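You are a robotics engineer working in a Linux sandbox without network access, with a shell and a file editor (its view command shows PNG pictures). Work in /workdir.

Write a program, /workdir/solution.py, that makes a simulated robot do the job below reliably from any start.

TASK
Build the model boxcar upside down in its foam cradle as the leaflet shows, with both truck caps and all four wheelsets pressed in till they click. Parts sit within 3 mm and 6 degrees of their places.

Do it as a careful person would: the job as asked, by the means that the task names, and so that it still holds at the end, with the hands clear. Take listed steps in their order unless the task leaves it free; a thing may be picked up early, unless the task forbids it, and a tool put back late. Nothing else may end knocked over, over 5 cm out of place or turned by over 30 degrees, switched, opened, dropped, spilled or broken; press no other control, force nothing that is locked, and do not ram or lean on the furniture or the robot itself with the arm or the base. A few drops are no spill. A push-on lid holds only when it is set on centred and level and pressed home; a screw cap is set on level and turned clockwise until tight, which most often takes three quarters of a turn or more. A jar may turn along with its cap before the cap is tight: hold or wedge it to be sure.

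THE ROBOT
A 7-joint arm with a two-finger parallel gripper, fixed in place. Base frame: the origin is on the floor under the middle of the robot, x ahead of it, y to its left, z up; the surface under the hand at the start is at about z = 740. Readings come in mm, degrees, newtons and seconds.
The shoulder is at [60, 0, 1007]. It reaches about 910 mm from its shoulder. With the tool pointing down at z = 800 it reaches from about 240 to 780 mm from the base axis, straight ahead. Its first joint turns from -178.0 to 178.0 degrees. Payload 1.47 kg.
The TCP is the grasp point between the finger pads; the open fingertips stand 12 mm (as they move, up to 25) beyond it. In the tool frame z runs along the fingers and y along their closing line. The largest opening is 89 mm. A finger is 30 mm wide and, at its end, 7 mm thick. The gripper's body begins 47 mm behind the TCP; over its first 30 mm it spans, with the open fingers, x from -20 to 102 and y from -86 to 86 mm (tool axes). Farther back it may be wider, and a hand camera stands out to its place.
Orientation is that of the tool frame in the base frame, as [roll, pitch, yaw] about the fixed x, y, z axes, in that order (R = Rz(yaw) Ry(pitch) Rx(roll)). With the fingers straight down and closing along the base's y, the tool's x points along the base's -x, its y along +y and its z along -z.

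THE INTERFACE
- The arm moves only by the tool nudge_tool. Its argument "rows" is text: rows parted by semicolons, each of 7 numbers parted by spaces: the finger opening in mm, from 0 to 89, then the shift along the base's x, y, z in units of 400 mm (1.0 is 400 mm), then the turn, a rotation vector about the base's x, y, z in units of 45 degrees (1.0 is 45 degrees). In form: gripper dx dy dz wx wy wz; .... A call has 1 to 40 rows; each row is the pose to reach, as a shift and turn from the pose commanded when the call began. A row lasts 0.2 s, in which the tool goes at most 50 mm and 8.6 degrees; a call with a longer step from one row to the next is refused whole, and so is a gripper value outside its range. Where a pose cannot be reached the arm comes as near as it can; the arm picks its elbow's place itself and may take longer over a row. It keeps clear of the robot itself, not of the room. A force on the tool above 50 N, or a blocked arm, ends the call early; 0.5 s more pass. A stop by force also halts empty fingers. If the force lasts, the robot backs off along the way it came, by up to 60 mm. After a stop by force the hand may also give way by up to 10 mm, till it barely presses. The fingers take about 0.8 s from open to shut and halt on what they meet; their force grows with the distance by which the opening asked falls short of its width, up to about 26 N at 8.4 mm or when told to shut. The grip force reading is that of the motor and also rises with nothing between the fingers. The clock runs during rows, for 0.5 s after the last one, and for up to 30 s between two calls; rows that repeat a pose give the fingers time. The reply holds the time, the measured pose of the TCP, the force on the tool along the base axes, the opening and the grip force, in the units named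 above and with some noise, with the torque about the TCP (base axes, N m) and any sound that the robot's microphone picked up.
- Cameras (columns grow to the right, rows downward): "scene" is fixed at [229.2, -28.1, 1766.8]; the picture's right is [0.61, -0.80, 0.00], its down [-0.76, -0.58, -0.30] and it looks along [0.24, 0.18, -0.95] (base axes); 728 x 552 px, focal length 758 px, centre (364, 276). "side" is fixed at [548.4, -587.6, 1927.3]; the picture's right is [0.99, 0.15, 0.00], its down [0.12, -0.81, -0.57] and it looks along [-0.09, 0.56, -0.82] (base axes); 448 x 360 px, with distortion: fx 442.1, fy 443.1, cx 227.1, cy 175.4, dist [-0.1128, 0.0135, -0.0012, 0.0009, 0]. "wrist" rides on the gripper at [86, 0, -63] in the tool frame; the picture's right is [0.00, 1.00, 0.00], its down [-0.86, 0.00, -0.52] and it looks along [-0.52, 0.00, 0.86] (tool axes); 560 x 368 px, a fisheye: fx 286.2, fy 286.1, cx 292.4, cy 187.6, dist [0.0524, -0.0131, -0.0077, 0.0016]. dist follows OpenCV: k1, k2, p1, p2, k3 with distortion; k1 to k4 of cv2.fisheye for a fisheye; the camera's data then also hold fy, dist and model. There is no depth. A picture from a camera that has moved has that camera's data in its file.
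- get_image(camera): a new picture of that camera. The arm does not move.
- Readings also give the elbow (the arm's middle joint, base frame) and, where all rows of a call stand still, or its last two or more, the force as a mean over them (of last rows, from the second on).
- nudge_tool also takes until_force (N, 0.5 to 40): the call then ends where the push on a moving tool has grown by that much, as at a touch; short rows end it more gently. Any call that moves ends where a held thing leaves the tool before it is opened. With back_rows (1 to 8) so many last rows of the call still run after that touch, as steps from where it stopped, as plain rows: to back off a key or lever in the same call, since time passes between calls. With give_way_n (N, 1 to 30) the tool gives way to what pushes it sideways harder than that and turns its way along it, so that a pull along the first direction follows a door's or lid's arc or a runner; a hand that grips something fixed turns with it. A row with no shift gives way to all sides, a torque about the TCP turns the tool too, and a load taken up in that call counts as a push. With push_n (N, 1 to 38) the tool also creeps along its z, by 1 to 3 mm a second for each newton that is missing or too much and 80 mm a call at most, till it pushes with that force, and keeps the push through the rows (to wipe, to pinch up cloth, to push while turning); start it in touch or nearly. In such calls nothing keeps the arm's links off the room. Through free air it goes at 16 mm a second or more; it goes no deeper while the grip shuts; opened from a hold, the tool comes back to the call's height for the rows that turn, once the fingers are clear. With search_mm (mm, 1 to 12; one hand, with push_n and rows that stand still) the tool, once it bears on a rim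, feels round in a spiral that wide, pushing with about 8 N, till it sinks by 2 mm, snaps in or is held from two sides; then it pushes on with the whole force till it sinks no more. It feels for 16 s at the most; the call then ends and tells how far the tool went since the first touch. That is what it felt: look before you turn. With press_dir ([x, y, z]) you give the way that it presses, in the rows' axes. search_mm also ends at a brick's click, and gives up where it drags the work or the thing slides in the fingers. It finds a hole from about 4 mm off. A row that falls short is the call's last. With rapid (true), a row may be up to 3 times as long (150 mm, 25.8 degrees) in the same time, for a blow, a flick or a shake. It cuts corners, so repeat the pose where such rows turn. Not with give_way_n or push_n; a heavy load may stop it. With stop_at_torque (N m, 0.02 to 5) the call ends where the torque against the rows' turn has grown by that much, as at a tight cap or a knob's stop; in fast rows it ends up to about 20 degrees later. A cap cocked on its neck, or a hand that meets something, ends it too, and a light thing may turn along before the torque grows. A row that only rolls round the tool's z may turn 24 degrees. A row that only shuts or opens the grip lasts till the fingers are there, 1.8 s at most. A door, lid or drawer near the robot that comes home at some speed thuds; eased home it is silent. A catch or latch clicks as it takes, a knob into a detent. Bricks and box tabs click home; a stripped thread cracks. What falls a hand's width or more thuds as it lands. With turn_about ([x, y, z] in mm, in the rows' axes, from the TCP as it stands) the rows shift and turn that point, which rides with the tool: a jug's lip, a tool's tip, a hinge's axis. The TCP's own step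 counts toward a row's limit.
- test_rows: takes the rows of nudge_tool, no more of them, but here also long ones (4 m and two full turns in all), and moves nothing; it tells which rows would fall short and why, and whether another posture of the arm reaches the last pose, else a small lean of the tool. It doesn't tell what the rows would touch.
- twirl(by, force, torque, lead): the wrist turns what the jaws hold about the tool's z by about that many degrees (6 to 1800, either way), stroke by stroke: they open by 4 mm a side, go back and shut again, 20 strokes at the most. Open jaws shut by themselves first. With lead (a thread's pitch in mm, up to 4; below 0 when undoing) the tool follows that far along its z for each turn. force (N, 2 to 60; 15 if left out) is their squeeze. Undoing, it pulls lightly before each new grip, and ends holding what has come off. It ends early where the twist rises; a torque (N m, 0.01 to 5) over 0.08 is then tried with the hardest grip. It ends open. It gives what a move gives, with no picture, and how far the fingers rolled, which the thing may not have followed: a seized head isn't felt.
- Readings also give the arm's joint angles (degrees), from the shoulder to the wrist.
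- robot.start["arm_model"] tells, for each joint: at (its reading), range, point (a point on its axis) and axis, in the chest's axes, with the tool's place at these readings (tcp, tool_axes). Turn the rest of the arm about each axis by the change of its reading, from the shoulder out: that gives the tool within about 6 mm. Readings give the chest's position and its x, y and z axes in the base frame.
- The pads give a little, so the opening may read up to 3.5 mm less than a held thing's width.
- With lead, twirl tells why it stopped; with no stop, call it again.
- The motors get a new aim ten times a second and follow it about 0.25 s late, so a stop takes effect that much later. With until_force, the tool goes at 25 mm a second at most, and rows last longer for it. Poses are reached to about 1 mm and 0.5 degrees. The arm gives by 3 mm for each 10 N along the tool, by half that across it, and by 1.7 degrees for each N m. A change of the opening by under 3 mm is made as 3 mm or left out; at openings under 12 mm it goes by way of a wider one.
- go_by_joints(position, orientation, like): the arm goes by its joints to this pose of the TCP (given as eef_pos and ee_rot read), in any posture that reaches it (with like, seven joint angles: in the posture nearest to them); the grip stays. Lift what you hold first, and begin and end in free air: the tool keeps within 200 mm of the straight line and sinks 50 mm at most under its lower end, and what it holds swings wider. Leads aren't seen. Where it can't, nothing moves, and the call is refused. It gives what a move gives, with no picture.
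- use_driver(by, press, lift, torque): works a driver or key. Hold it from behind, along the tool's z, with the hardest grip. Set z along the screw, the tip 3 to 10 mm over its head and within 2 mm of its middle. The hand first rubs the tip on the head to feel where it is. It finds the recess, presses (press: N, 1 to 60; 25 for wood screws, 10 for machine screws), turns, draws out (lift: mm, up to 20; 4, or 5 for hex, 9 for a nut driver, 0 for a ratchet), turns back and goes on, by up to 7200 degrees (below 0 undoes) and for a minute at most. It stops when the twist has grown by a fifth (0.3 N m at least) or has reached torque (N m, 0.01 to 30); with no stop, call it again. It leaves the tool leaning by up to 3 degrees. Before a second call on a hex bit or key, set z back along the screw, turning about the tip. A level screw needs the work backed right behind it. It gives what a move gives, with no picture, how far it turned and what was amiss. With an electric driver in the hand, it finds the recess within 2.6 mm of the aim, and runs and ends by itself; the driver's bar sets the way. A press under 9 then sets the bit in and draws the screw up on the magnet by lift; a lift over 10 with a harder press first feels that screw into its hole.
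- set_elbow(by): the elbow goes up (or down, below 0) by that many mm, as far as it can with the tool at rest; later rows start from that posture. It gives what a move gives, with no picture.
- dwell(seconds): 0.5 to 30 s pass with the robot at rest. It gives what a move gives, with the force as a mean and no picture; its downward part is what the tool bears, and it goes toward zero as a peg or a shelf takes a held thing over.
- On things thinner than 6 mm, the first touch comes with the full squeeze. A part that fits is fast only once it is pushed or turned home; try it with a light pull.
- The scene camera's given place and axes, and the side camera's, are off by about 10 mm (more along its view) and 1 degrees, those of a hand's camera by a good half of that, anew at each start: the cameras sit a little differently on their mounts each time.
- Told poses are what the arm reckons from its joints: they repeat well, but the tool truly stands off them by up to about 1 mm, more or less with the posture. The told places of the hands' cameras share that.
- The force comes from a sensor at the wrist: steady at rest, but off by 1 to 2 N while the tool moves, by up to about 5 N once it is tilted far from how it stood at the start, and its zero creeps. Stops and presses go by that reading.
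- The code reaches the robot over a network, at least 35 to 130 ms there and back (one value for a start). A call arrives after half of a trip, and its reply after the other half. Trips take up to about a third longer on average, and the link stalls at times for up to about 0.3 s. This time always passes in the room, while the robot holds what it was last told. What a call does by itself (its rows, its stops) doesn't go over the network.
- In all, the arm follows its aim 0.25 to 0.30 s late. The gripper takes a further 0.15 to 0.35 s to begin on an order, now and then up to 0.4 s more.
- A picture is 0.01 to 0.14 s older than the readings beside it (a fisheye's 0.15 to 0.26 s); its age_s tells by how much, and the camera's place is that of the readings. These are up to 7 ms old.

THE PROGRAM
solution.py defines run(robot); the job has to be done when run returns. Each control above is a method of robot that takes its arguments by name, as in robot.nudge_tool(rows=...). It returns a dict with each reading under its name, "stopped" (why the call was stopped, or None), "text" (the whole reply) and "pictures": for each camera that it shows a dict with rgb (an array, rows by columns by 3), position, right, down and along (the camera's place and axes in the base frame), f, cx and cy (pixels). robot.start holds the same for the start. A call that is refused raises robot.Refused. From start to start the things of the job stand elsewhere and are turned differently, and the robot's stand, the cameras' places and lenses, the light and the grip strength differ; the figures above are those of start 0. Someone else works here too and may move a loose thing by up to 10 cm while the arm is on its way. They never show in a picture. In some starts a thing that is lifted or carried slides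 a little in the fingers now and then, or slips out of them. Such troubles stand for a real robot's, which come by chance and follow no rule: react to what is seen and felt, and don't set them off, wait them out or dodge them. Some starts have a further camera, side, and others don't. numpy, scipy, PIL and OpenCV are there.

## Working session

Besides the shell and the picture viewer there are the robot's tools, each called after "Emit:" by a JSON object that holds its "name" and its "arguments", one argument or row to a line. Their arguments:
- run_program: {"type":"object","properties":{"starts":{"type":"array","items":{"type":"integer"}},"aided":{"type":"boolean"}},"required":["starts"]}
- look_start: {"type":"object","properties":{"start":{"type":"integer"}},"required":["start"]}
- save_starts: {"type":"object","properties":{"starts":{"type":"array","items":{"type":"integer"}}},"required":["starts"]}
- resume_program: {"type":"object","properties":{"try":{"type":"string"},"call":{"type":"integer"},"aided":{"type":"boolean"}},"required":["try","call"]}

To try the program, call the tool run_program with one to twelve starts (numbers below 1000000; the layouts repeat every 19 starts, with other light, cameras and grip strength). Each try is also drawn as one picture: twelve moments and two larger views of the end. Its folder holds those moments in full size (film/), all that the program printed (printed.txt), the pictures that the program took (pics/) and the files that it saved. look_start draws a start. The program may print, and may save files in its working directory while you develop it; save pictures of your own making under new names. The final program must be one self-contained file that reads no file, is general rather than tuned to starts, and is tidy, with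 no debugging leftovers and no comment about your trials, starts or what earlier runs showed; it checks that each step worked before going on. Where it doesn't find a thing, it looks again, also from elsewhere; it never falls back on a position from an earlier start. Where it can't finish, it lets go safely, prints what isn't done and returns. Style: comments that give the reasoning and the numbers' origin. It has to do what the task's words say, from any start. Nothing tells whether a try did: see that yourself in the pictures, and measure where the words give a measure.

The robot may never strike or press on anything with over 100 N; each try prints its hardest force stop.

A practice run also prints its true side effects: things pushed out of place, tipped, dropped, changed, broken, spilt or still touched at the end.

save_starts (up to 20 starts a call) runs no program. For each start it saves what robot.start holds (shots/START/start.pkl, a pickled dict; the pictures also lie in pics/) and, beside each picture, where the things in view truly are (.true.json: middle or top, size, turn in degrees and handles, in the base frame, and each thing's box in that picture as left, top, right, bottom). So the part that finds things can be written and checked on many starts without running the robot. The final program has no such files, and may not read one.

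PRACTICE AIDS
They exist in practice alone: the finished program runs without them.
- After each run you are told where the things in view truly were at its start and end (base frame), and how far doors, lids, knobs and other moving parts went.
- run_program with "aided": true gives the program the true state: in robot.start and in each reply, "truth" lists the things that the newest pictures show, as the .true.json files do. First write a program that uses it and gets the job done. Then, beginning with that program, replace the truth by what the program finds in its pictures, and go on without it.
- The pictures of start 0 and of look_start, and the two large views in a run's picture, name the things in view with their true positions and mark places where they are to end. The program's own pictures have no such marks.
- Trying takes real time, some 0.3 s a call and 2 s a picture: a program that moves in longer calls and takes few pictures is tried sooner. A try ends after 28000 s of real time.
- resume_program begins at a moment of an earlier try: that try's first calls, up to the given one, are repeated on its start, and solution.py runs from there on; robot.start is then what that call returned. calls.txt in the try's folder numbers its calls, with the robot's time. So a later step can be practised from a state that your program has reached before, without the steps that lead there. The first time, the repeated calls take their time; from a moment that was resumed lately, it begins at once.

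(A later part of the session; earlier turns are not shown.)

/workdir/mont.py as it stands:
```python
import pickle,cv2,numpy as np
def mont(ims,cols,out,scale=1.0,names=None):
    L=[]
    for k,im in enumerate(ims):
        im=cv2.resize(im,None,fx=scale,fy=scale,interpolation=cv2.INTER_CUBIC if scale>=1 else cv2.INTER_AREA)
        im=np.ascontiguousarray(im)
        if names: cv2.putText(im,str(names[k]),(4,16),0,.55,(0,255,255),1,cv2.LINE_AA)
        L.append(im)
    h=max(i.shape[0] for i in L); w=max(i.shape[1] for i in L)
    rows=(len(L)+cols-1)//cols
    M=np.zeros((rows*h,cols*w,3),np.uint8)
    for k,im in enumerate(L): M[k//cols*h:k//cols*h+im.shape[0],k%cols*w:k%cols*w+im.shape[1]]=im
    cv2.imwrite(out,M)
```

```bash
cd /workdir && cat src/y15.py; grep -n -i -E "coupler|LOST|adopt|give up|drop" runs/053_start379/dev.txt | cut -c1-220 | head -70
```

```text
# dev: drops the first parts over the model
def HOOK(b):
    arm, pilot, picker = b.arm, b.pilot, b.picker
    rng = np.random.default_rng(int(abs(arm.robot.start['eef_pos'][0]) * 10))
    del b.seats[6:]
    line_up, todo = b.line_up, [b.seats[0], b.seats[1], b.seats[2 + rng.integers(2)], b.seats[4 + rng.integers(2)]]
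    def dropping(seat, *a):
        if seat in todo:
            todo.remove(seat); w = rng.choice([3, 8, 22]); d = (rng.uniform(-w, w), rng.uniform(-w, w), rng.uniform(-10, 0) - 25 * (seat.kind is COUPLER))
            arm.go(shifted(arm.aim, b.bench.frame[:3, :3] @ d), 10); dbg('DROP', seat, np.round(d))
            arm.jaws(arm.width + 14); arm.rise(25); arm.jaws(0)
        return line_up(seat, *a)
    b.line_up = dropping
1:38 things [('wheelse', 0.75), ('underfr', 0.67), ('truck f', 0.82), ('truck f', 0.74), ('steel w', 0.75), ('coupler', 0.8), ('coupler', 0.78), ('wheelse', 0.65), ('wheelse', 0.65), ('wheelse', 0.62), ('wheelse', 0.6), 
6:52 DROP steel weight [-1.  1. -6.]
7:56 LOST steel weight [ -0.27   1.34 130.76]
16:88 adopt steel weight
20:99 DROP underframe [-1. -4. -1.]
21:103 LOST underframe [ -0.82  -4.17 152.66]
46:185 approach coupler w12 turn 180 tilt 0 slide 0 skew 0 moved [ 1.04 -0.03  0.22 -0.   -0.   -0.19] agree 0.94 True
53:198 sunk coupler at the left end 0.55
54:205 check coupler at the left end slack [ 0.2   0.69 -0.12 -0.05] body 0.98 truck [] [ 0.39 -0.19  0.04  0.21  0.44  0.15] 0.92
55:209 approach coupler w12 turn 0 tilt 0 slide 0 skew 0 moved [-2.12  0.74 -0.15 -0.   -0.   -0.14] agree 0.89 True
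59:223 approach coupler w12 turn 180 tilt 0 slide 0 skew 0 moved [ 1.86 -0.65  0.23 -0.   -0.   -0.13] agree 0.95 True
62:231 DROP coupler at the right end [ -1.  -1. -34.]
63:235 LOST coupler [129.92  -0.82 139.36]
64:239 search coupler [130.54  -0.42] []
65:242 search coupler [ 74.64 -44.11] []
66:245 search coupler [89.76 46.03] []
67:248 search coupler [199.29  46.82] []
68:257 examine coupler [101.  28.  66.] -> [82. 30. 64.] askew 66 [0.16, -0.56] 0.63
69:266 examine coupler [82. 30. 64.] -> [34. 31. 62.] askew 67 [0.18, -0.53] 0.66
70:269 approach coupler pinch w12 tilt -18 incline 3 cost 28 rel 22
73:286 examine coupler [34. 31. 62.] -> [-7. 31. 64.] askew 62 [0.03, -0.6] 0.55
74:289 search coupler [34.78 29.85] []
75:292 search coupler [ 45.56 -44.23] []
76:295 search coupler [135.61   0.32] []
77:304 examine coupler [58. 27. 68.] -> [88. 33. 47.] askew 90 [0.09, -0.53] 0.67
78:313 examine coupler [-75.   0.  80.] -> [-98.   0.  74.] askew 1 [0.42, -0.56] 0.92
79:316 approach coupler pinch w12 tilt 0 incline 0 cost 5 rel 0
83:336 examine coupler [-180.  -29.    5.] -> [-180.  -30.    6.] flat 0 [0.68, 0.66] 0.88
84:339 approach coupler w12 turn 180 tilt 0 slide 0 skew 0 moved [ 0.36 -0.47 -0.83 -0.    0.    0.03] agree 0.95 True
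91:352 sunk coupler at the right end 0.89
92:358 check coupler at the right end slack [ 0.02  0.05 -0.1   0.17] body 0.89 truck [] [ 0.33 -0.12  1.17 -0.06  0.82  0.2 ] 0.94
113:413 DROP truck frame at the right end [ 1.  3. -7.]
114:417 LOST truck frame [ 81.47   2.53 143.56]
```

```bash
cd /workdir && cat src/i_stray.py src/j_survey.py
```

```text
# ---------------------------------------------------------------- finding a part that lies any way up

FOAM = Shape([box(-125, 125, -39, 39, 0, 29)])
PAINTED = Shape([box(-114, 114, -28, 28, 29, BODY_HEIGHT)])


def grown(mask, cells):
    return cv2.dilate(mask.astype(np.uint8), np.ones((2 * cells + 1,) * 2)) > 0


def strangeness(plan, bench):
    """0 where the plan has the colour of what is known to be there, 1 where it has another."""
    eye = plan.view.camera()[:3, 3]
    layers = [(FOAM, bench.frame), (PAINTED, bench.frame)]
    layers += [(t.kind.shape, t.T) for t in sorted(bench.things, key=lambda t: t.middle()[2]) if t.score > 0.5]
    rays, front = unit(plan.points - eye), np.where(plan.shown & bench.over_table(plan.points, 3), 0, -1)
    for k, (shape, T) in enumerate(layers, 1):
        corners = unit(apply(T, shape.corners) - eye)
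        axis = unit(corners.mean(0))
        mask = plan.framed & (rays @ axis > (corners @ axis).min())
        mask[mask] = shape.hides(apply(inv(T), eye + 900 * rays[mask]), apply(inv(T), eye))
        front[mask] = k
    strange = (front >= 0).astype(np.float32)
    for k in np.unique(front[front >= 0]):
        tints, near = plan.tints[front == k], grown(front == k, 2)
        if k and layers[k - 1][0] is PAINTED:  # a fallen underframe may cover most of the red
            tints = tints[tints[:, 1] >= np.percentile(tints[:, 1], 95) - 0.4]
        usual = np.median(tints, axis=0)
        light, red, blue = (plan.tints[near] - usual).T
        # Shadows and side faces are darker by up to a half, and a little paler.
        odd = np.max([ramp(light, 0.15, 0.3), ramp(-light, 0.6, 0.9),
                      ramp(np.hypot(red, blue) - 0.25 * norm(usual[1:]), 0.05, 0.11)], axis=0)
        strange[near] = np.minimum(strange[near], odd * (k == 0 or layers[k - 1][0] is not WHEELSET.shape))
    return cv2.medianBlur(strange, 3)


def votes_for(kind, plan, bench):
    """For a part speaks its own colour in a strange place; against it, a known thing of another colour."""
    strange = strangeness(plan, bench)
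    alike = np.maximum(plan.maps[kind], strange * (kind is WHEELSET))
    # A wheelset's polished wheels mirror what they lie on, so the usual colour says little against one.
    votes = plan.framed * (strange * alike - (1 - alike) * (1 - 0.7 * strange) * (0.3 if kind is WHEELSET else 1))
    # A patch that is much wider than the part is something else.
    around = cv2.GaussianBlur(np.maximum(votes, 0), (0, 0), 16 if kind is UNDERFRAME else 6)
    return (votes - 2 * np.maximum(around - 0.55, 0)).astype(np.float32)


def hints(kind, plan, bench):
    """Where a picture shows something of this kind's colour that isn't known: (strength, point)."""
    votes = cv2.GaussianBlur(np.maximum(votes_for(kind, plan, bench), 0), (0, 0), 3 + kind.high[0] / 15)
    eye, blocks = plan.view.camera()[:3, 3], bench.blocks()
    votes *= bench.over_table(plan.points, -5)
    for _ in range(4):
        at = np.unravel_index(votes.argmax(), votes.shape)
        # It lies where its line of sight first meets something.
        ray = np.linspace(eye, plan.points[at], 60)
        yield votes[at], ray[max(30, (~hidden(ray, eye, blocks)).sum() - 1)]
        votes[norm(plan.points - plan.points[at]) < 20 + kind.high[0]] = 0


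class Hunt:
    """The search for a part's pose near a point, in pictures from several sides. It works on poses of the middle."""

    def __init__(self, kind, near, views, bench):
        self.kind, self.near, self.bench, self.plans = kind, near, bench, [Plan(view, bench) for view in views]
        self.votes = [votes_for(kind, plan, bench) for plan in self.plans]
        self.rows = kind.shape.rows[RANDOM.permutation(len(kind.shape.rows))[:120]] - [kind.middle, *np.zeros((3, 3))]
        self.inner = self.rows[:, 0] - 0.8 * (self.rows[:, 2] + self.rows[:, 3])
        self.radii = np.sqrt((self.inner**2).mean(0).sum() - (self.inner**2).mean(0))  # about its three axes
        # The votes that the part's edges could win in plain sight.
        plain = Guess(pose(near - kind.middle), np.ones(6))
        self.full = max(30, sum(Sighting(view, kind.shape, plain).outline().share.sum() for view in views))

    def colour(self, points, votes):
        """The mean vote of the pictures on these points."""
        total = 0
        for plan, vote in zip(self.plans, votes):
            eye, corner = plan.view.camera()[:3, 3], plan.points[0, 0]
            rays = (points - eye) @ spin("z", plan.yaw)
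            cells = (rays * ((corner - eye)[2] / rays[..., 2:]) + (eye - corner) @ spin("z", plan.yaw)) / plan.STEP
            total = total + cv2.remap(vote, cells[..., :2].astype(np.float32), None, cv2.INTER_LINEAR)
        # No point can lie within the table, the cradle or the body.
        x, y, z = np.moveaxis(apply(inv(self.bench.frame), points), -1, 0)
        buried = -z
        for length, width, height in (FOAM.corners.max(0), PAINTED.corners.max(0)):
            buried = np.maximum(buried, np.minimum(np.minimum(length - abs(x), width - abs(y)), height - z) - 1)
        return total / len(votes) - 0.3 * np.clip(buried, 0, 5)

    def edges(self, poses):
        """How well the part's edges lie on edges of the pictures, in each of these poses."""
        total = 0
        for plan in self.plans:
            T = inv(plan.view.camera()) @ poses
            rows = np.einsum("nij,mkj->knmi", T[:, :3, :3], self.rows, optimize=True)
            points = rows[0] + T[:, None, :3, 3]
            uv = plan.view.project(points)
            normals = unit(plan.view.project(points + 0.1 * rows[1]) - uv)[..., ::-1] * [1, -1]
            faces = ((rows[2:] * points).sum(-1) < 0).sum(0)
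            tensor = cv2.remap(plan.view.tensor, uv.astype(np.float32), None, cv2.INTER_LINEAR)
            total = total + (sharpness(tensor, normals, 20) ** 2 * np.choose(faces, (0, 1, 0.5))).mean(1)
        return total / len(self.plans)

    def merit(self, poses, votes, sharp):
        points = np.swapaxes(poses[:, :3, :3] @ self.inner[:120 if sharp else 60].T, 1, 2) + poses[:, None, :3, 3]
        return self.colour(points, votes).mean(1) + (2 * self.edges(poses) if sharp else 0)

    def climb(self, poses, steps, blur, sharp):
        """Tries random moves of these sizes (mm) on each pose, and keeps what gains. The best come first."""
        votes = [cv2.GaussianBlur(vote, (0, 0), blur) for vote in self.votes]
        merits = self.merit(poses, votes, sharp)
        for step in steps:
            moves = RANDOM.normal(size=(len(poses), 6)) * (RANDOM.random((len(poses), 6)) < 0.5)
            tried = poses @ twists(moves * step * np.r_[1, 1, 1, np.degrees(1 / self.radii)])
            gains = self.merit(tried, votes, sharp) - merits
            poses[gains > 0], merits = tried[gains > 0], merits + np.maximum(gains, 0)
        return poses[np.argsort(-merits)]

    def distinct(self, poses, count, apart):
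        """The first few of these poses that differ by so much."""
        spreads = poses[:, :3, :3] * self.inner.var(0) @ np.swapaxes(poses[:, :3, :3], 1, 2)
        marks = np.c_[poses[:, :3, 3], spreads.reshape(-1, 9) / self.radii.max()]
        kept, left = [], np.arange(len(poses))
        while len(left) and len(kept) < count:
            kept.append(left[0])
            left = left[norm(marks[left] - marks[left[0]]) > apart]
        return poses[kept]

    def seeds(self, count=12000):
        """Random poses with a point of the part where the pictures agree on its colour."""
        steps = np.arange(-60, 60, 3.0)
        floor = grid_of(self.near[0] + steps, self.near[1] + steps) + self.bench.level * UP
        points = np.vstack([floor + z * UP for z in np.arange(2, 100, 4.0)])
        chances = np.clip(self.colour(points, self.votes), 0.001, 1) ** 3 * np.exp(-norm(points - self.near) / 25)
        poses = twists(np.c_[np.zeros((count, 5)), RANDOM.uniform(-180, 180, count)])
        # Most parts land about upright.
        poses[:, :3, :3] = poses[:, :3, :3] @ Rotation.from_quat(
            RANDOM.normal(size=(count, 4)) + RANDOM.choice([0, 8], (count, 1)) * [0, 0, 0, 1]).as_matrix()
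        poses[:, :3, 3] = RANDOM.choice(points.reshape(-1, 3), count, p=(chances / chances.sum()).ravel())
        return poses @ twists(np.c_[-RANDOM.choice(self.inner, count), np.zeros((count, 3))])

    def leads(self):
        """The best poses of a random search, on the colours first and then on the edges."""
        poses = self.climb(self.seeds(), [], 2, False)[:1000]
        poses = self.climb(poses, np.geomspace(5, 1, 50), 1, False)
        poses = self.climb(self.distinct(poses, 150, 2), np.geomspace(2, 0.5, 40), 0.5, True)
        # A part's outline looks much the same when it is turned over or end for end.
        turns = np.array([pose(turn=turn) for turn in Rotation.create_group("O").as_matrix()])
        poses = (self.distinct(poses, 8, 3)[:, None] @ turns).reshape(-1, 4, 4)
        poses = self.climb(poses, np.geomspace(3, 1, 30), 1, False)
        return self.climb(poses[:100], np.geomspace(2, 0.4, 70), 0.5, True)[:8]

    def judge(self, T, askew=True):
        """Fits the part from this pose to all the pictures. Returns it as a thing, with its merit."""
        kind, bench, sightings = self.kind, self.bench, []
        guess = Guess(T @ pose(-kind.middle), [3, 3, 3, 8, 8, 8] if askew else [3, 3, 0.3, 0.01, 0.01, 8])
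        known = [(t.kind.shape, t.T) for t in bench.things if norm(t.middle() - T[:3, 3]) < 60 + t.kind.high[0]]
        for plan in self.plans:
            screens = [Sighting(plan.view, shape, Guess(S, np.ones(6))) for shape, S in known + [(BODY, bench.body)]]
            sightings.append(Sighting(plan.view, kind.shape, guess, screens=screens))
        fit(sightings, [guess], (3, 2, 1.5, 1.5))
        thing = Thing(kind, kind.righted(guess.T), np.mean([s.agreement() for s in sightings]))
        thing.askew, thing.sure = askew, True
        # A part has to rest on something, and only a post can be within it. The blocks are right to some 5 mm.
        afloat = clearance(thing.blocks(), bench.blocks())
        within = -clearance(thing.blocks(), bench.fixed_blocks(posts=False))
        thing.merit = (sum(s.evidence() for s in sightings) / self.full
                       + 0.3 * self.merit((guess.T @ pose(kind.middle))[None], self.votes, False)[0]
                       - 0.02 * max(0, afloat - 5, within - 7))
        return thing

    def find(self, expected=None):
        """The likeliest thing. An expected pose also tells between two that look alike."""
        def worth(thing):
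            return thing.merit + (0 if expected is None else 0.02 * thing.T[:3, 2] @ expected[:3, 2])

        middle = pose(self.kind.middle)
        things = [] if expected is None else [self.judge(expected @ middle)]
        for _ in range(3):
            things += map(self.judge, self.leads())
            best = max(things, key=worth)
            if best.merit > 0.4:
                break
        best = max([best] + [self.judge(best.T @ middle @ pose(turn=spin(axis, 180))) for axis in "xyz"], key=worth)
        # If it lies about upright on the table, it is likeliest to lie quite so.
        height = self.bench.level + self.kind.middle[2] - self.kind.low[2]
        upright = self.judge(flat(*best.middle()[:2], height, yaw_of(best.T)), askew=False)
        self.dev = [round(t.merit, 2) for t in (best, upright)]
        alike = lean_of(best.T) < 5 and norm(best.middle() - upright.middle()) < 3
        if alike or upright.merit > best.merit - 0.03 * (lean_of(best.T) < 20):
            return upright
        # Shading can put a fit out by 15 degrees, but with nothing to lean on, a part lies on one of its faces.
        down = best.T[:3, :3] @ self.kind.rest(-best.T[2, :3])
        rested = tipping(down, -UP, best.middle()) @ best.T
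        if down[2] < -0.93 and lean_of(rested) > 20 and clearance(best.blocks(), self.bench.blocks()[1:]) > 2:
            best.T = self.kind.grounded(rested, self.bench.level)
        return best


def examine(pilot, kind, point, expected=None):
    """Looks at a place from three sides and enters the part that lies there. Tells whether there is one."""
    bench = pilot.bench
    sides = unit(np.array([(0, -0.5, 0.87), (0.45, 0.05, 0.87), (-0.45, 0.05, 0.87)])) @ bench.frame[:3, :3].T
    for first in (True, False):
        views = [pilot.look_at(point, 260 if kind is UNDERFRAME else 180, side=side) for side in sides]
        if not any(views):
            return False
        hunt = Hunt(kind, point, [view for view in views if view], bench)
        thing = hunt.find(expected)
        dbg('examine', kind.name, apply(inv(bench.frame), point).round(), '->', apply(inv(bench.frame), thing.middle()).round(), 'askew' if thing.askew else 'flat', round(lean_of(thing.T)), hunt.dev, round(thing.score, 2))
        NOTE.setdefault('hunts', []).append((len(pilot.arm.robot.log), kind.name, point, expected, thing.T, sum(map(bool, views)), [(t.kind.name, t.T, t.score, t.fitted) for t in bench.things]))
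        # A part in its true pose has a merit of 0.2 to 0.7; one that is fitted to something else, up to 0.15.
        if thing.merit < 0.16 - 0.06 * first or not bench.over_table(thing.middle(), -5):
            return False
        if thing.merit > 0.3:
            break
        point, expected = thing.middle(), thing.T
    if thing.score < 0.5:
        return False
    bench.things = [t for t in bench.things if t.score > 0.5 or not t.overlaps(thing)] + [thing]
    return True


# ---------------------------------------------------------------- getting to know the bench

TABLE_HEIGHT = 740.0  # as told; the body is then touched to get its true height


def first_glance(pictures):
    """The body's rough pose from the pictures of cameras that have not been calibrated."""
    views = [View(picture, told_pose(picture), Guess(np.eye(4), np.ones(6))) for picture in pictures]
    body, _ = red_oblong(views, TABLE_HEIGHT + BODY_HEIGHT)
    # Its edges give the heading to a degree, but the arm may hide them from one camera or another.
    fitted = (body_in(view, body) for view in views)
    return next((flat(*body[:3, 3], yaw_of(T)) for T in fitted if T is not None), body)


def locate_body(arm):
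    """Finds the body, and with it the true mount of the hand's camera: (pilot, [(view, body in it), ...])."""
    body = first_glance(arm.robot.start["pictures"].values())
    pilot, found = Pilot(arm, Bench(body)), []
    bench = pilot.bench
    pilot.leave_shelving()
    # Views from opposite sides tell an offset of the camera from an offset of the body.
    for distance, turn in ((260, 90), (190, 0), (190, 180), (260, 0), (260, 180)):
        view = pilot.look_at(bench.body[:3, 3], distance, yaw_of(bench.body) + turn)
        seen = body_in(view, bench.body) if view else None
        if seen is not None:
            if not found:
                bench.set_body(flat(*seen[:2, 3], bench.body[2, 3], yaw_of(seen)))
            found.append((view, inv(view.camera()) @ seen))
        if len(found) == 3:
            break
    else:
        raise Trouble("the boxcar's body was not found")
    bench.set_body(calibrate(found, arm.mount, bench.body))
    above = bench.body @ pose((0, 0, tip_length(0) + 12), downward(180))
    if not (pilot.travel(above, 0) and arm.feel(-22 * UP, TOUCH)):
        raise Trouble("the body could not be touched")
    touched = flat(*bench.body[:2, 3], arm.tool[2, 3] - tip_length(0), yaw_of(bench.body))
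    arm.rise(30)
    arm.jaws(89)
    bench.set_body(calibrate(found, arm.mount, touched))
    return pilot, found


def survey(pilot, found):
    """Looks over the whole table. The far views of the body also fix its heading better."""
    bench, views = pilot.bench, []
    # Six views from 270 mm cover the table; the first and the last take in the leaflet's corners.
    for x, y in ((-290, 80), (-280, -110), (-90, -120), (110, -120), (310, -110), (320, 80)):
        views.append(pilot.look_at(apply(bench.frame, (x, y, 0)), 270))
    views = [view for view in views if view]
    found = found + [(view, inv(view.camera()) @ bench.body) for view in views]
    bench.set_body(calibrate(found, pilot.arm.mount, bench.body))
    views = [view for view, _ in found]
    for x, y, distance in ((-250, 40, 330), (250, 40, 330), (-200, 20, 230), (200, 20, 230)):
        leaflet, sure = find_leaflet(views, bench)
        if sure:
            break
        view = pilot.look_at(apply(bench.frame, (x, y, 0)), distance)
        views += [view] if view else []
    bench.leaflet = leaflet
    for view in views[3:]:
        notice(view, bench)


def sweep(pilot, near, distance):
    """Pictures of the table where it is marked as unseen, from near this point outwards."""
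    bench = pilot.bench
    free = ~hidden(bench.cells + UP, bench.frame[:3, 3] + 1e5 * UP, bench.fixed_blocks())
    point = near
    for _ in range(14):
        bench.unseen[norm(bench.cells - point) < 40] = 0
        view = pilot.look_at(point, distance)
        if view:
            yield view
        unseen = cv2.GaussianBlur(bench.unseen * free, (0, 0), 3) * bench.unseen * free
        if unseen.max() < 0.05:
            return
        point = bench.cells.reshape(-1, 3)[(unseen * np.exp(-norm(bench.cells - near) / 80)).argmax()]


def search(pilot, kind, near, fallen):
    """Looks near a point, then everywhere again from other heights, till it has found one more such part.

    A part that has fallen may lie any way up, so what has its colour is examined from several sides.
    """
    bench, known = pilot.bench, pilot.bench.loose(kind)
    near = near * [1, 1, 0] + bench.level * UP
    bench.unseen[norm(bench.cells - near) < 170] = 1
    leads, tried = [], []
    for distance, examinations in ((250, 2 * fallen), (230, 4), (180, 3)):
        for view in sweep(pilot, near, distance):
            plan = notice(view, bench)
            new = [thing for thing in bench.loose(kind) if thing not in known and thing.score > 0.45]
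            dbg('search', kind.name, apply(inv(bench.frame), view.camera()[:3, 3])[:2], [round(t.score, 2) for t in new])
            if new:
                return True
            # Most parts come to rest within some 120 mm of where they fell.
            leads += [(strength / (1 + (norm((point - near)[:2]) / 150) ** 2), point)
                      for strength, point in hints(kind, plan, bench) if strength > 0.2]
        for _ in range(examinations):
            leads = [(strength, point) for strength, point in leads if all(norm(point - other) > 35 for other in tried)]
            if leads:
                tried.append(max(leads, key=lambda lead: lead[0])[1])
                if examine(pilot, kind, tried[-1]):
                    return True
        bench.unseen[:] = 1
    return False
```

```bash
cd /workdir && sed -n 56,125p runs/053_start379/dev.txt | cut -c1-200; cat t_pics.py; cat t_370b.py
```

```text
212 down False 0.56
213 shut 11.9 12
217 set down [-130.87  -91.1    26.12] lean 0 -> 0 True 0.3 11.9
223 approach coupler w12 turn 180 tilt 0 slide 0 skew 0 moved [ 1.86 -0.65  0.23 -0.   -0.   -0.13] agree 0.95 True
226 down False -0.68
227 shut 11.9 12
231 DROP coupler at the right end [ -1.  -1. -34.]
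235 LOST coupler [129.92  -0.82 139.36]
239 search coupler [130.54  -0.42] []
242 search coupler [ 74.64 -44.11] []
245 search coupler [89.76 46.03] []
248 search coupler [199.29  46.82] []
257 examine coupler [101.  28.  66.] -> [82. 30. 64.] askew 66 [0.16, -0.56] 0.63
266 examine coupler [82. 30. 64.] -> [34. 31. 62.] askew 67 [0.18, -0.53] 0.66
269 approach coupler pinch w12 tilt -18 incline 3 cost 28 rel 22
272 down False -0.1
273 shut 0.0 11.600000000000122
286 examine coupler [34. 31. 62.] -> [-7. 31. 64.] askew 62 [0.03, -0.6] 0.55
289 search coupler [34.78 29.85] []
292 search coupler [ 45.56 -44.23] []
295 search coupler [135.61   0.32] []
304 examine coupler [58. 27. 68.] -> [88. 33. 47.] askew 90 [0.09, -0.53] 0.67
313 examine coupler [-75.   0.  80.] -> [-98.   0.  74.] askew 1 [0.42, -0.56] 0.92
316 approach coupler pinch w12 tilt 0 incline 0 cost 5 rel 0
319 down False -0.29
320 shut 11.9 12.000000000000227
324 set down [-185.14  -37.97   28.22] lean 0 -> 0 True 0.7 11.9
336 examine coupler [-180.  -29.    5.] -> [-180.  -30.    6.] flat 0 [0.68, 0.66] 0.88
339 approach coupler w12 turn 180 tilt 0 slide 0 skew 0 moved [ 0.36 -0.47 -0.83 -0.    0.    0.03] agree 0.95 True
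342 down False -0.73
343 shut 11.9 12
348 measure slack [ 0.07 -0.04 -0.06  0.17] body 0.94 truck [] hand [-1.46 -0.68  0.77  0.01  0.05 -0.3 ] 0.89
348 off [-1.16  0.67 56.42  0.25  0.04 -0.49]
351 measure slack [ 0.13 -0.17 -0.    0.14] body 0.89 truck [] hand [-1.75 -0.72  1.56  0.05  0.87 -0.27] 0.9
351 off [ 0.35  0.2  18.29 -0.08 -0.71  0.03]
352 sunk coupler at the right end 0.89
358 check coupler at the right end slack [ 0.02  0.05 -0.1   0.17] body 0.89 truck [] [ 0.33 -0.12  1.17 -0.06  0.82  0.2 ] 0.94
362 approach truck frame w48 turn 0 tilt 0 slide 0 skew 0 moved [-0.27  0.53  0.1   0.   -0.   -0.13] agree 0.88 True
365 down False 0.35
366 shut 47.9 48
371 measure slack [ 1.09  0.67 -0.12  0.18] body 0.93 truck [] hand [ 0.82  0.87 -0.23  0.36 -0.87 -0.38] 0.81
371 off [-1.16 -0.09 26.98 -0.3  -0.68 -0.65]
374 measure slack [ 1.34  0.64 -0.03  0.19] body 0.92 truck [] hand [ 0.76  0.82 -0.18  0.15 -0.51 -0.15] 0.8
374 off [-0.55 -0.27 15.49 -0.06  0.17  0.07]
377 measure slack [ 1.24  0.65 -0.14  0.2 ] body 0.91 truck [] hand [ 0.69  0.8  -0.26  0.15 -0.49 -0.15] 0.79
377 off [ 0.82 -0.52 15.3  -0.07  0.21  0.07]
380 measure slack [ 1.43  0.7  -0.08  0.21] body 0.92 truck [] hand [ 0.81  0.84 -0.15  0.22 -0.53 -0.16] 0.82
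380 off [-0.37  0.33 15.19 -0.12  0.15  0.05]
381 sunk truck frame at the left end -2.72
387 check truck frame at the left end slack [ 0.79  0.88 -0.23  0.16] body 0.94 truck [] [-0.23  0.42 -2.97  0.22 -0.1   0.08] 0.81
391 approach truck frame w4 turn 0 tilt 12 slide 0 skew 0 moved [-1.63  1.15  0.05 -0.   -0.    0.5 ] agree 0.87 True
394 down False 0.06
395 shut 4.1 4
399 set down [  20.53 -128.49   33.33] lean 12 -> 0 True 1.0 4.1
405 approach truck frame w48 turn 0 tilt 0 slide 0 skew 0 moved [-0.48 -0.03  0.43  0.   -0.    0.27] agree 0.88 True
408 down False 0.01
409 shut 47.9 48
413 DROP truck frame at the right end [ 1.  3. -7.]
417 LOST truck frame [ 81.47   2.53 143.56]
422 search truck frame [81.06  1.77] []
426 search truck frame [74.96 44.8 ] []
429 search truck frame [ 59.55 -44.82] []
432 search truck frame [209.55  59.97] []
442 examine truck frame [87. 17. 68.] -> [88.  0. 87.] askew 42 [0.42, -0.7] 0.81
445 approach truck frame pinch w48 tilt -18 incline -0 cost 10 rel 5
448 down False -0.09
449 shut 47.9 48.000000000000114
454 set down [  -0.44 -118.98   26.65] lean 14 -> 0 True 0.8 47.9
466 examine truck frame [  -0. -119.    8.] -> [  -0. -120.    9.] flat 0 [0.55, 0.55] 0.82
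469 approach truck frame w48 turn 0 tilt 0 slide 0 skew 0 moved [-0.79  0.63 -1.05  0.   -0.   -0.13] agree 0.87 True
from dev import *
from drops import sheet
L,b,V=logviews(sys.argv[1]); calls=eval(sys.argv[2]); ims=[]
for v in V:
    if v.call in calls:
        im=bgr(v,.7); cv2.putText(im,str(v.call),(3,22),0,.8,(0,0,255),2); ims.append(cv2.resize(im,None,fx=float(sys.argv[4]) if sys.argv[4:] else .75,fy=float(sys.argv[4]) if sys.argv[4:] else .75,interpolation=cv2.INTER_AREA))
cv2.imwrite('v/a.png',sheet(ims,int(sys.argv[3])))
from dev import *
L,bench,V=logviews('runs/048_start370'); N=L['note']; bench.leaflet=N['leaflet']
for call,name,point,expected,T,n,things in N['hunts']:
    views=[v for v in V if v.call<=call][-n:]
    K={k.name:k for k in KINDS}
    bench.things=[Thing(K[a],b,c,fitted=d) for a,b,c,d in things]
    h=Hunt(UNDERFRAME,point,views,bench)
    for p in h.plans:
        eye=p.view.camera()[:3,3]; m=p.framed.copy(); m[m]=PAINTED.hides(apply(inv(bench.frame),eye+900*unit(p.points-eye)[m]),apply(inv(bench.frame),eye))
        print('   red',np.percentile(p.tints[m][:,1],[5,25,50,75,85,95]))
    t=h.find(None)
    print(call,h.dev,'score %.2f'%t.score,t.askew,untwist(inv(bench.body)@t.T),Seat(UNDERFRAME,flat(),0,1).takes(t.T,bench))
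cv2.imwrite('v/a.png',np.vstack([np.hstack([bgr(v,.7) for v in views]),np.hstack([cv2.resize(np.dstack([np.clip(128+128*x,0,255).astype('uint8')]*3),(560,368)) for x in h.votes])]))
```

```bash
cd /workdir && cat src/e_room.py; cat src/c_parts.py
```

```text
# ---------------------------------------------------------------- clearance
# A block is a box in space, as four rows: its middle and its three half edges.

def block(x0, x1, y0, y1, z0, z1):
    low, high = np.array([x0, y0, z0], float), np.array([x1, y1, z1], float)
    return np.vstack([(low + high) / 2, np.diag(abs(high - low) / 2)])


def placed(T, blocks):
    moved = np.reshape(blocks, (-1, 4, 3)) @ T[:3, :3].T
    moved[:, 0] += T[:3, 3]
    return moved


def bounds(solid):
    return block(*np.c_[solid.corners.min(0), solid.corners.max(0)].ravel())


@functools.lru_cache(None)
def blocks_of(shape):
    return np.array([bounds(solid) for solid in shape.solids])


def parting(a, b, axes):
    """The widest gap between blocks a and b along any of these axes; below 0 where they overlap."""
    def along(rows):
        return abs(axes @ np.swapaxes(rows, -1, -2)).sum(-1)

    gaps = along(a[..., :1, :] - b[..., :1, :]) - along(a[..., 1:, :]) - along(b[..., 1:, :])
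    return np.where(norm(axes) > 0.5, gaps, -np.inf).max(-1)


def clearance(moving, standing, enough=25.0):
    """The least gap between two sets of blocks, by the separating axis test."""
    near = parting(moving[:, None], standing[None], unit(standing[None, :, 1:])) < enough
    if not near.any():
        return enough
    a, b = (blocks[k] for blocks, k in zip((moving, standing), np.nonzero(near)))
    A, B = unit(a[:, 1:]), unit(b[:, 1:])
    across = np.cross(A[:, :, None], B[:, None]).reshape(-1, 9, 3)
    across = unit(across) * (norm(across) > 1e-3)[..., None]
    return min(enough, parting(a, b, np.concatenate([A, B, across], axis=1)).min())


@functools.lru_cache(256)
def finger_blocks(opening):
    tip, y = tip_length(opening), opening / 2
    return np.array([block(-15, 15, s * y, s * (y + thick), tip - top, tip - foot)
                     for s in SIDES for foot, top, thick in FINGER])


SHOULDER = np.array([60.0, 0.0, 1007.0])


class Posture:
    """How the arm stands, with its elbow up, for a pose of the tool. The sizes are the arm model's."""

    UPPER_ARM, FOREARM = 297.7, 351.2  # from axis to axis
    # The palm and the housing, the camera and the box opposite it, the last joint and its plug, and
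    # the wrist's bend; measured from afar, with 4 mm to spare.
    HAND = np.array([block(-24, 24, -58, 58, -77, -45), block(-44, 44, -61, 61, -150, -77),
                     block(0, 105, -24, 24, -100, -45), block(-64, 0, -22, 22, -120, -72),
                     block(-52, 52, -52, 52, -300, -150), block(-16, 16, -64, 0, -180, -145)])
    WRIST = block(-50, 70, -55, 55, -50, 55)
    LINK = block(-48, 48, -108, 55, -330, 48)  # the forearm bows out to the right

    def __init__(self, tool):
        self.tool, along = tool, tool[:3, 2]
        # The wrist bends about an axis 247 mm up the tool and 76 mm off it, towards the forearm.
        centre = foot = tool[:3, 3] - 247 * along
        for _ in range(4):
            ray = centre - SHOULDER
            span, outward = norm(ray), unit(ray * [1, 1, 0])
            cosine = (self.FOREARM**2 + span**2 - self.UPPER_ARM**2) / (2 * self.FOREARM * span)
            # The forearm's axis runs 12.75 degrees steeper than the line from the elbow to the wrist.
            slope = np.arccos(min(cosine, 1)) + np.radians(12.75) - np.arcsin(ray[2] / span)
            forearm = outward * np.cos(slope) - UP * np.sin(slope)
            offset = unit(forearm - along * (forearm @ along))
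            centre = foot - 76 * offset
        self.centre, self.outward, self.forearm, self.offset = centre, outward, forearm, offset
        self.left = cross(offset, along)
        self.wind = np.degrees(np.arctan2(-offset @ tool[:3, 1], offset @ tool[:3, 0]))  # the last joint
        # The arm spans 649 mm when straight. A wrist that is nearly straight or rolled over may flip,
        # which would swing the forearm about.
        self.sound = (150 < span < 636 and forearm @ along < np.cos(np.radians(15))
                      and self.left @ cross(UP, outward) > 0)

    def blocks(self, opening):
        wrist = pose(self.centre, np.c_[self.offset, self.left, -self.tool[:3, 2]])
        link = pose(self.centre, np.c_[cross(self.left, self.forearm), self.left, self.forearm])
        return np.vstack([placed(self.tool, np.vstack([finger_blocks(opening), self.HAND])),
                          placed(wrist, self.WRIST), placed(link, self.LINK)])


# The cradle is fixed to the bench, so the furniture is known once the body has been found. The
# bench's frame lies on the table under the body's middle, with x along the body to the right and
# y towards the wall. Each block has 2 to 5 mm to spare.
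TABLE_LOW, TABLE_HIGH = np.array([-395.0, -214.0]), np.array([490.0, 207.0])
CRADLE = np.array([block(-126, 126, -40, 40, 0, 29), block(-115, 115, -29, 29, 0, BODY_HEIGHT)]
                  + [block(s * POST - 4, s * POST + 4, -4, 4, 0, BODY_HEIGHT + POST_HEIGHT) for s in SIDES])
SURROUNDINGS = np.array([
    block(-900, 1200, 202, 400, -700, 1200),  # the wall
    # The shelving on the left is open between its posts, up to the rail of a shelf.
    block(-900, -410, -215, -160, -700, 1200), block(-900, -410, 150, 400, -700, 1200),
    block(-900, -410, -215, 400, 285, 1200), block(-900, -510, -215, 400, -700, 1200)])
FURNITURE = np.array([
    block(431, 460, -41, 1, 0, 88), block(431, 460, 29, 72, 0, 117),  # the next kit's bridge piers, on the right
    block(441, 470, -111, -69, 0, 64), block(481, 500, -166, -144, 0, 87),  # its abutment and signal
    block(490, 700, -214, -70, 0, 70), block(497, 1200, -70, 207, 0, 330)])  # its girder and track; its leaflet
SHELF_POST = (-425.0, -185.0)  # the shelving's front post
TABLE_TOP = block(-410, 1200, -214, 207, -60, -3)  # sunk by 3 mm, as fingertips may come right down

# The leaflet leans back by 18 degrees. Its frame lies on the middle of its foot, with z up the sheet.
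LEAFLET_LEAN = pose(turn=spin("x", -18))
LEAFLET_WIDTH, LEAFLET_HEIGHT = 420.0, 305.0


def leaflet_blocks(foot, spare=4.0):
    """The sheet, and its prop behind it as four steps."""
    x = LEAFLET_WIDTH / 2 + spare
    prop = [block(-x, x, 23 * k + 25, 140, 0, 72 * k + 72) for k in range(4)]
    return np.vstack([placed(foot @ LEAFLET_LEAN, block(-x, x, -3, 30, 0, LEAFLET_HEIGHT + 4)), placed(foot, prop)])


# ---------------------------------------------------------------- the kit
# All sizes are in mm and were measured by fitting these shapes to close-up pictures. A part's
# frame has z up as the part is to be fitted, with the origin on its underside (a wheelset: its axle).

POST, PIN = 80.0, 30.0      # the tall posts and the short pins, from the body's middle
POST_HEIGHT = 19.0
BODY_HEIGHT = 64.0          # the body's upper face over the table
PLATE, RING, BOLSTER = 3.7, 3.3, 5.0  # thicknesses of what is stacked on a post
SLOT, AXLE = 18.0, 11.0     # a seated axle, in its truck's frame
SIDES = (-1, 1)
RANDOM = np.random.default_rng(0)


def mirrored(half):
    return half + [(-a, b) for a, b in half[::-1]]


BODY = Shape([box(-114, 114, -28, 28, -36, 0)]
             + [Solid([(s * POST, 0, 3.5)], 2, 0, POST_HEIGHT - 0.4) for s in SIDES]
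             + [Solid([(s * PIN, 0, 2.5)], 2, 0, 5) for s in SIDES],
             spacing=1.5, blanks=[box(-122, 122, -36, 36, -BODY_HEIGHT, -35.99)])

SIDE_FRAME = mirrored([(12.2, 0), (25, 5), (24.5, 16), (21.2, 16), (20.1, 14.4), (20.1, 9.7),
                       (16.1, 9.7), (16.1, 14.4), (15, 16)])

KNUCKLE = [(34.4, -6), (41.5, -6), (41.5, -3.7), (39.2, -3.7), (39.2, 2.1), (43.3, 2.1), (43.3, -1.9),
           (46, -1.9), (46, 6), (34.4, 6)]


class Grip:
    """A place on a part where the pads can take it: the hand's turns there, and the part's width.

    The fingertips go down to the point's z, or to the floor at the lowest; the faces reach up to top.
    An exact grip allows of no tilt and no shift.
    """

    def __init__(self, point, floor, top, width, turns=(0, 180), exact=False):
        self.point, self.floor, self.top, self.width = np.array(point, float), floor, top, width
        self.turns, self.exact = turns, exact


class Kind:
    """A kind of part: how many there are, its shape, its period of symmetry about z, its grips.

    It is fitted with the first of these grips. The rolls are the turns about y that leave it as it was.
    """

    def __init__(self, name, count, shape, period, grips, rolls=(0,)):
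        self.name, self.count, self.shape, self.period, self.grips = name, count, shape, period, grips
        self.low, self.high = shape.corners.min(0), shape.corners.max(0)
        self.middle = (self.low + self.high) / 2
        self.rolls = np.array([pose(self.middle, spin("y", roll)) @ pose(-self.middle) for roll in rolls])

    def bulk(self):
        return np.prod((self.high - self.low)[:2])

    def righted(self, T):
        """Of the poses that look the same as this one, the most upright."""
        return min(T @ self.rolls, key=lean_of)

    def grounded(self, T, level):
        """This pose, raised or lowered till the part touches a floor at that level."""
        return shifted(T, (level - apply(T, self.shape.corners)[:, 2].min()) * UP)

    def skin(self):
        return np.vstack([solid.walls(1.5) for solid in self.shape.solids])

    def hull(self):
        """The centre of mass, and the normals of the convex hull's faces over their distances from it."""
        points = RANDOM.uniform(self.low, self.high, (20000, 3))
        centre = points[np.any([solid.contains(points) for solid in self.shape.solids], axis=0)].mean(0)
        faces = ConvexHull(self.shape.corners - centre).equations
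        return centre, faces[:, :3] / -faces[:, 3:]

    def rest(self, down):
        """Which of its directions ends up down, if it is let go with this one down.

        It tips onto the face that lies under its centre of mass, again and again.
        """
        faces = self.hull[1]
        for _ in range(6):
            down = faces[(down @ faces.T).argmax(-1)]
        return unit(down)


WEIGHT = Kind(
    "steel weight", 1,
    Shape([Solid([oblong(43, 11), (PIN, 0, 3), (-PIN, 0, 3)], 2, 0, 9)]), 180,
    [Grip((x, 0, 2), 0.5, 9, 22) for x in (0, -25, 25)], rolls=(0, 180))
UNDERFRAME = Kind(
    "underframe", 1,
    Shape([Solid([oblong(113.7, 23), (POST, 0, 4), (-POST, 0, 4)], 2, 0, PLATE), box(-48.2, 48.2, -15, 15, PLATE, 13)]
          + [box(a * 104.7, a * 113.7, b * 4.6, b * 7.5, PLATE, 7) for a in SIDES for b in SIDES], spacing=1.5), 180,
    [Grip((x, 0, 6), 4.3, 13, 30) for x in (0, -28, 28)])
COUPLER = Kind(
    "coupler", 2,
    Shape([Solid([(0, 0, 8.5), (0, 0, 3.9)], 2, 0, RING), box(7, 34.4, -4, 4, 0, RING),
           Solid([KNUCKLE], 2, 0, 10)], spacing=0.8), 360,
    # The knuckle is three times as tall as the ring. The pads end just short of the underframe's ribs.
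    [Grip((50.5, 0, 0.8), 0.5, 10, 12, (180,), exact=True), Grip((38, 0, 1), 0.5, 10, 12),
     Grip((0, 0, 0.5), 0.5, RING, 17), Grip((18.75, 0, 0.5), 0.5, RING, 54.5, (90, 270))])
TRUCK = Kind(
    "truck frame", 2,
    Shape([Solid([oblong(7, 20), (0, 0, 4)], 2, 0, BOLSTER)]
          + [Solid([SIDE_FRAME], 1, s * 20, s * 24) for s in SIDES], spacing=0.8), 180,
    [Grip((0, 0, 5), 0.5, 16, 48), Grip((0, 0, 0.8), 0.5, BOLSTER, 14, (90, 270))]
    + [Grip((0, s * 22, 7), 6, 16, 4) for s in SIDES])
CAP = Kind(
    "truck cap", 2,
    Shape([Solid([(0, 0, 7), (0, 0, 3.7)], 2, 0, 10.7)], spacing=0.8, blanks=[Solid([(0, 0, 5)], 2, 7, 10.7)]), 0,
    [Grip((0, 0, 3), 0.5, 10.7, 14, range(0, 360, 15))])
WHEELSET = Kind(
    "wheelset", 4,
    Shape([Solid([(0, 0, 2.25)], 1, -14.75, 14.75, marked_ends=True)]
          + [Solid([(0, 0, radius)], 1, s * a, s * b) for s in SIDES
             for radius, a, b in ((10.5, 14.75, 15.75), (9.5, 15.75, 18.7), (1.4, 18.7, 25))], spacing=0.8), 180,
    [Grip((0, 0, 3.3), 3.3, 9.5, 37.4)] + [Grip((0, s * 8, -7), -10, 1, 21, (90, 270)) for s in SIDES]
    + [Grip((0, s * 16.7, 3.3), 3.3, 9.5, 4) for s in SIDES],
    rolls=range(0, 360, 2))
HOLDER = Kind("wheelset holder", 1, Shape([box(-88, 88, -26, 26, 0, 7)], spacing=2), 180, [])
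KINDS = (UNDERFRAME, TRUCK, WEIGHT, COUPLER, WHEELSET, CAP, HOLDER)


def tip_length(opening):
    """How far the fingertips stand beyond the TCP: they swing on 55 mm links (checked by touch)."""
    return np.sqrt(55.0**2 - (opening / 2 - 9.0) ** 2) - 29.8


# A finger's outline from its tip up: (from, to, thickness behind the pad's face).
FINGER = ((0, 18, 7), (18, 38, 14), (38, 54, 22), (52, 80, 42))


@functools.lru_cache(None)
def finger_screen(opening):
    """What the fingers hide from the hand's camera, a millimetre too large all round."""
    tip, y = tip_length(opening), opening / 2
    return Shape([], blanks=[box(-16.5, 16.5, s * (y - 0.5), s * (y + thick + 1), tip - top, tip - foot + 1)
                             for s in SIDES for foot, top, thick in FINGER])
```

```bash
cd /workdir && python t_pics.py runs/053_start379 "[239,242,245,248,251,254,257,289,292,295]" 3 0.9 && cat dev.py | head -60
```

```text
import pickle,sys,glob
ns={}
def load():
    src=''.join(open(f).read() for f in sorted(glob.glob('/workdir/src/[a-k]_*.py')))
    open('/workdir/_lib.py','w').write(src)
load()
from _lib import *
from mont import mont
def mount_of(start):
    T=pose(start['eef_pos'],Rotation.from_euler('xyz',start['ee_rot'],degrees=True).as_matrix())
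    return inv(T)@told_pose(start['pictures']['wrist'])
def draw(sightings,scale=3,gamma=.7,crop=True,margin=15):
    v=sightings[0].view
    im=np.clip(255*(v.rgb/255)**gamma,0,255).astype('uint8')[:,:,::-1]
    im=cv2.resize(im,None,fx=scale,fy=scale,interpolation=cv2.INTER_CUBIC)
    U=[]
    for s in sightings:
        s.outline(); U.append(s.uv)
        for q,o in zip(s.uv,s.outer):
            cv2.circle(im,tuple((((q+.5)*scale-.5)*16).astype(int).tolist()),12,(0,255,0) if o else (255,255,0),-1,cv2.LINE_AA,4)
    U=np.vstack(U)
    if crop and len(U):
        a=np.maximum(U.min(0)-margin,0); b=U.max(0)+margin
        im=im[int(a[1]*scale):int(b[1]*scale),int(a[0]*scale):int(b[0]*scale)]
    return im
def shapefit(make,par,free,sightings,guesses,reaches=(4,3,2,1.5,1.5,1.2),sp=1.0):
    """joint fit of shape parameters and poses"""
    par=dict(par); p0=dict(par)
    at={g:slice(6*k,6*k+6) for k,g in enumerate(guesses)}; n=6*len(guesses); m=len(free)
    for reach in reaches:
        sh=make(**par); shs=[make(**{**par,k:par[k]+1e-4}) for k in free]
        H=np.diag(np.concatenate([g.spread**-2.0 for g in guesses]+[np.ones(m)/sp**2]))
        b=H@np.concatenate([untwist(inv(g.T)@g.prior) for g in guesses]+[[p0[k]-par[k] for k in free]])
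        R=[]
        for s in sightings:
            mine=getattr(s,'vary',True)
            if mine: s.shape=sh
            s.match(reach)
            r,w,sl=s.equations(.8*reach)
            J=np.zeros((len(r),n+m))
            for g,K in sl.items():
                if g in at: J[:,at[g]]=K
            T=s.in_camera(); eye=inv(T)[:3,3]
            if mine:
              for j,s2 in enumerate(shs):
                E=s2.all_edges(eye)
                if len(E)!=len(sh.all_edges(eye)): print('count',free[j]); continue
                J[:,n+j]=((s.view.project(apply(T,E[s.index,0]))-s.uv)*s.normals).sum(1)*1e4
            H+=J.T@(J*w[:,None]); b+=J.T@(w*r); R.append((r,w))
        d=np.linalg.solve(H,b)
        for g in guesses: g.T=g.T@twist(d[at[g]])
        for j,k in enumerate(free): par[k]+=d[n+j]
    sd=np.sqrt(np.diag(np.linalg.inv(H)))
    r=np.concatenate([x[0] for x in R]); w=np.concatenate([x[1] for x in R])
    print('rms',np.sqrt((r*r*w).sum()/w.sum()).round(3),' '.join('%s=%.2f(%.2f)'%(k,par[k],sd[n+j]) for j,k in enumerate(free)))
    sh=make(**par)
    for s in sightings:
        if getattr(s,'vary',True): s.shape=sh
    return par
np.set_printoptions(precision=2,suppress=True,linewidth=180)
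```

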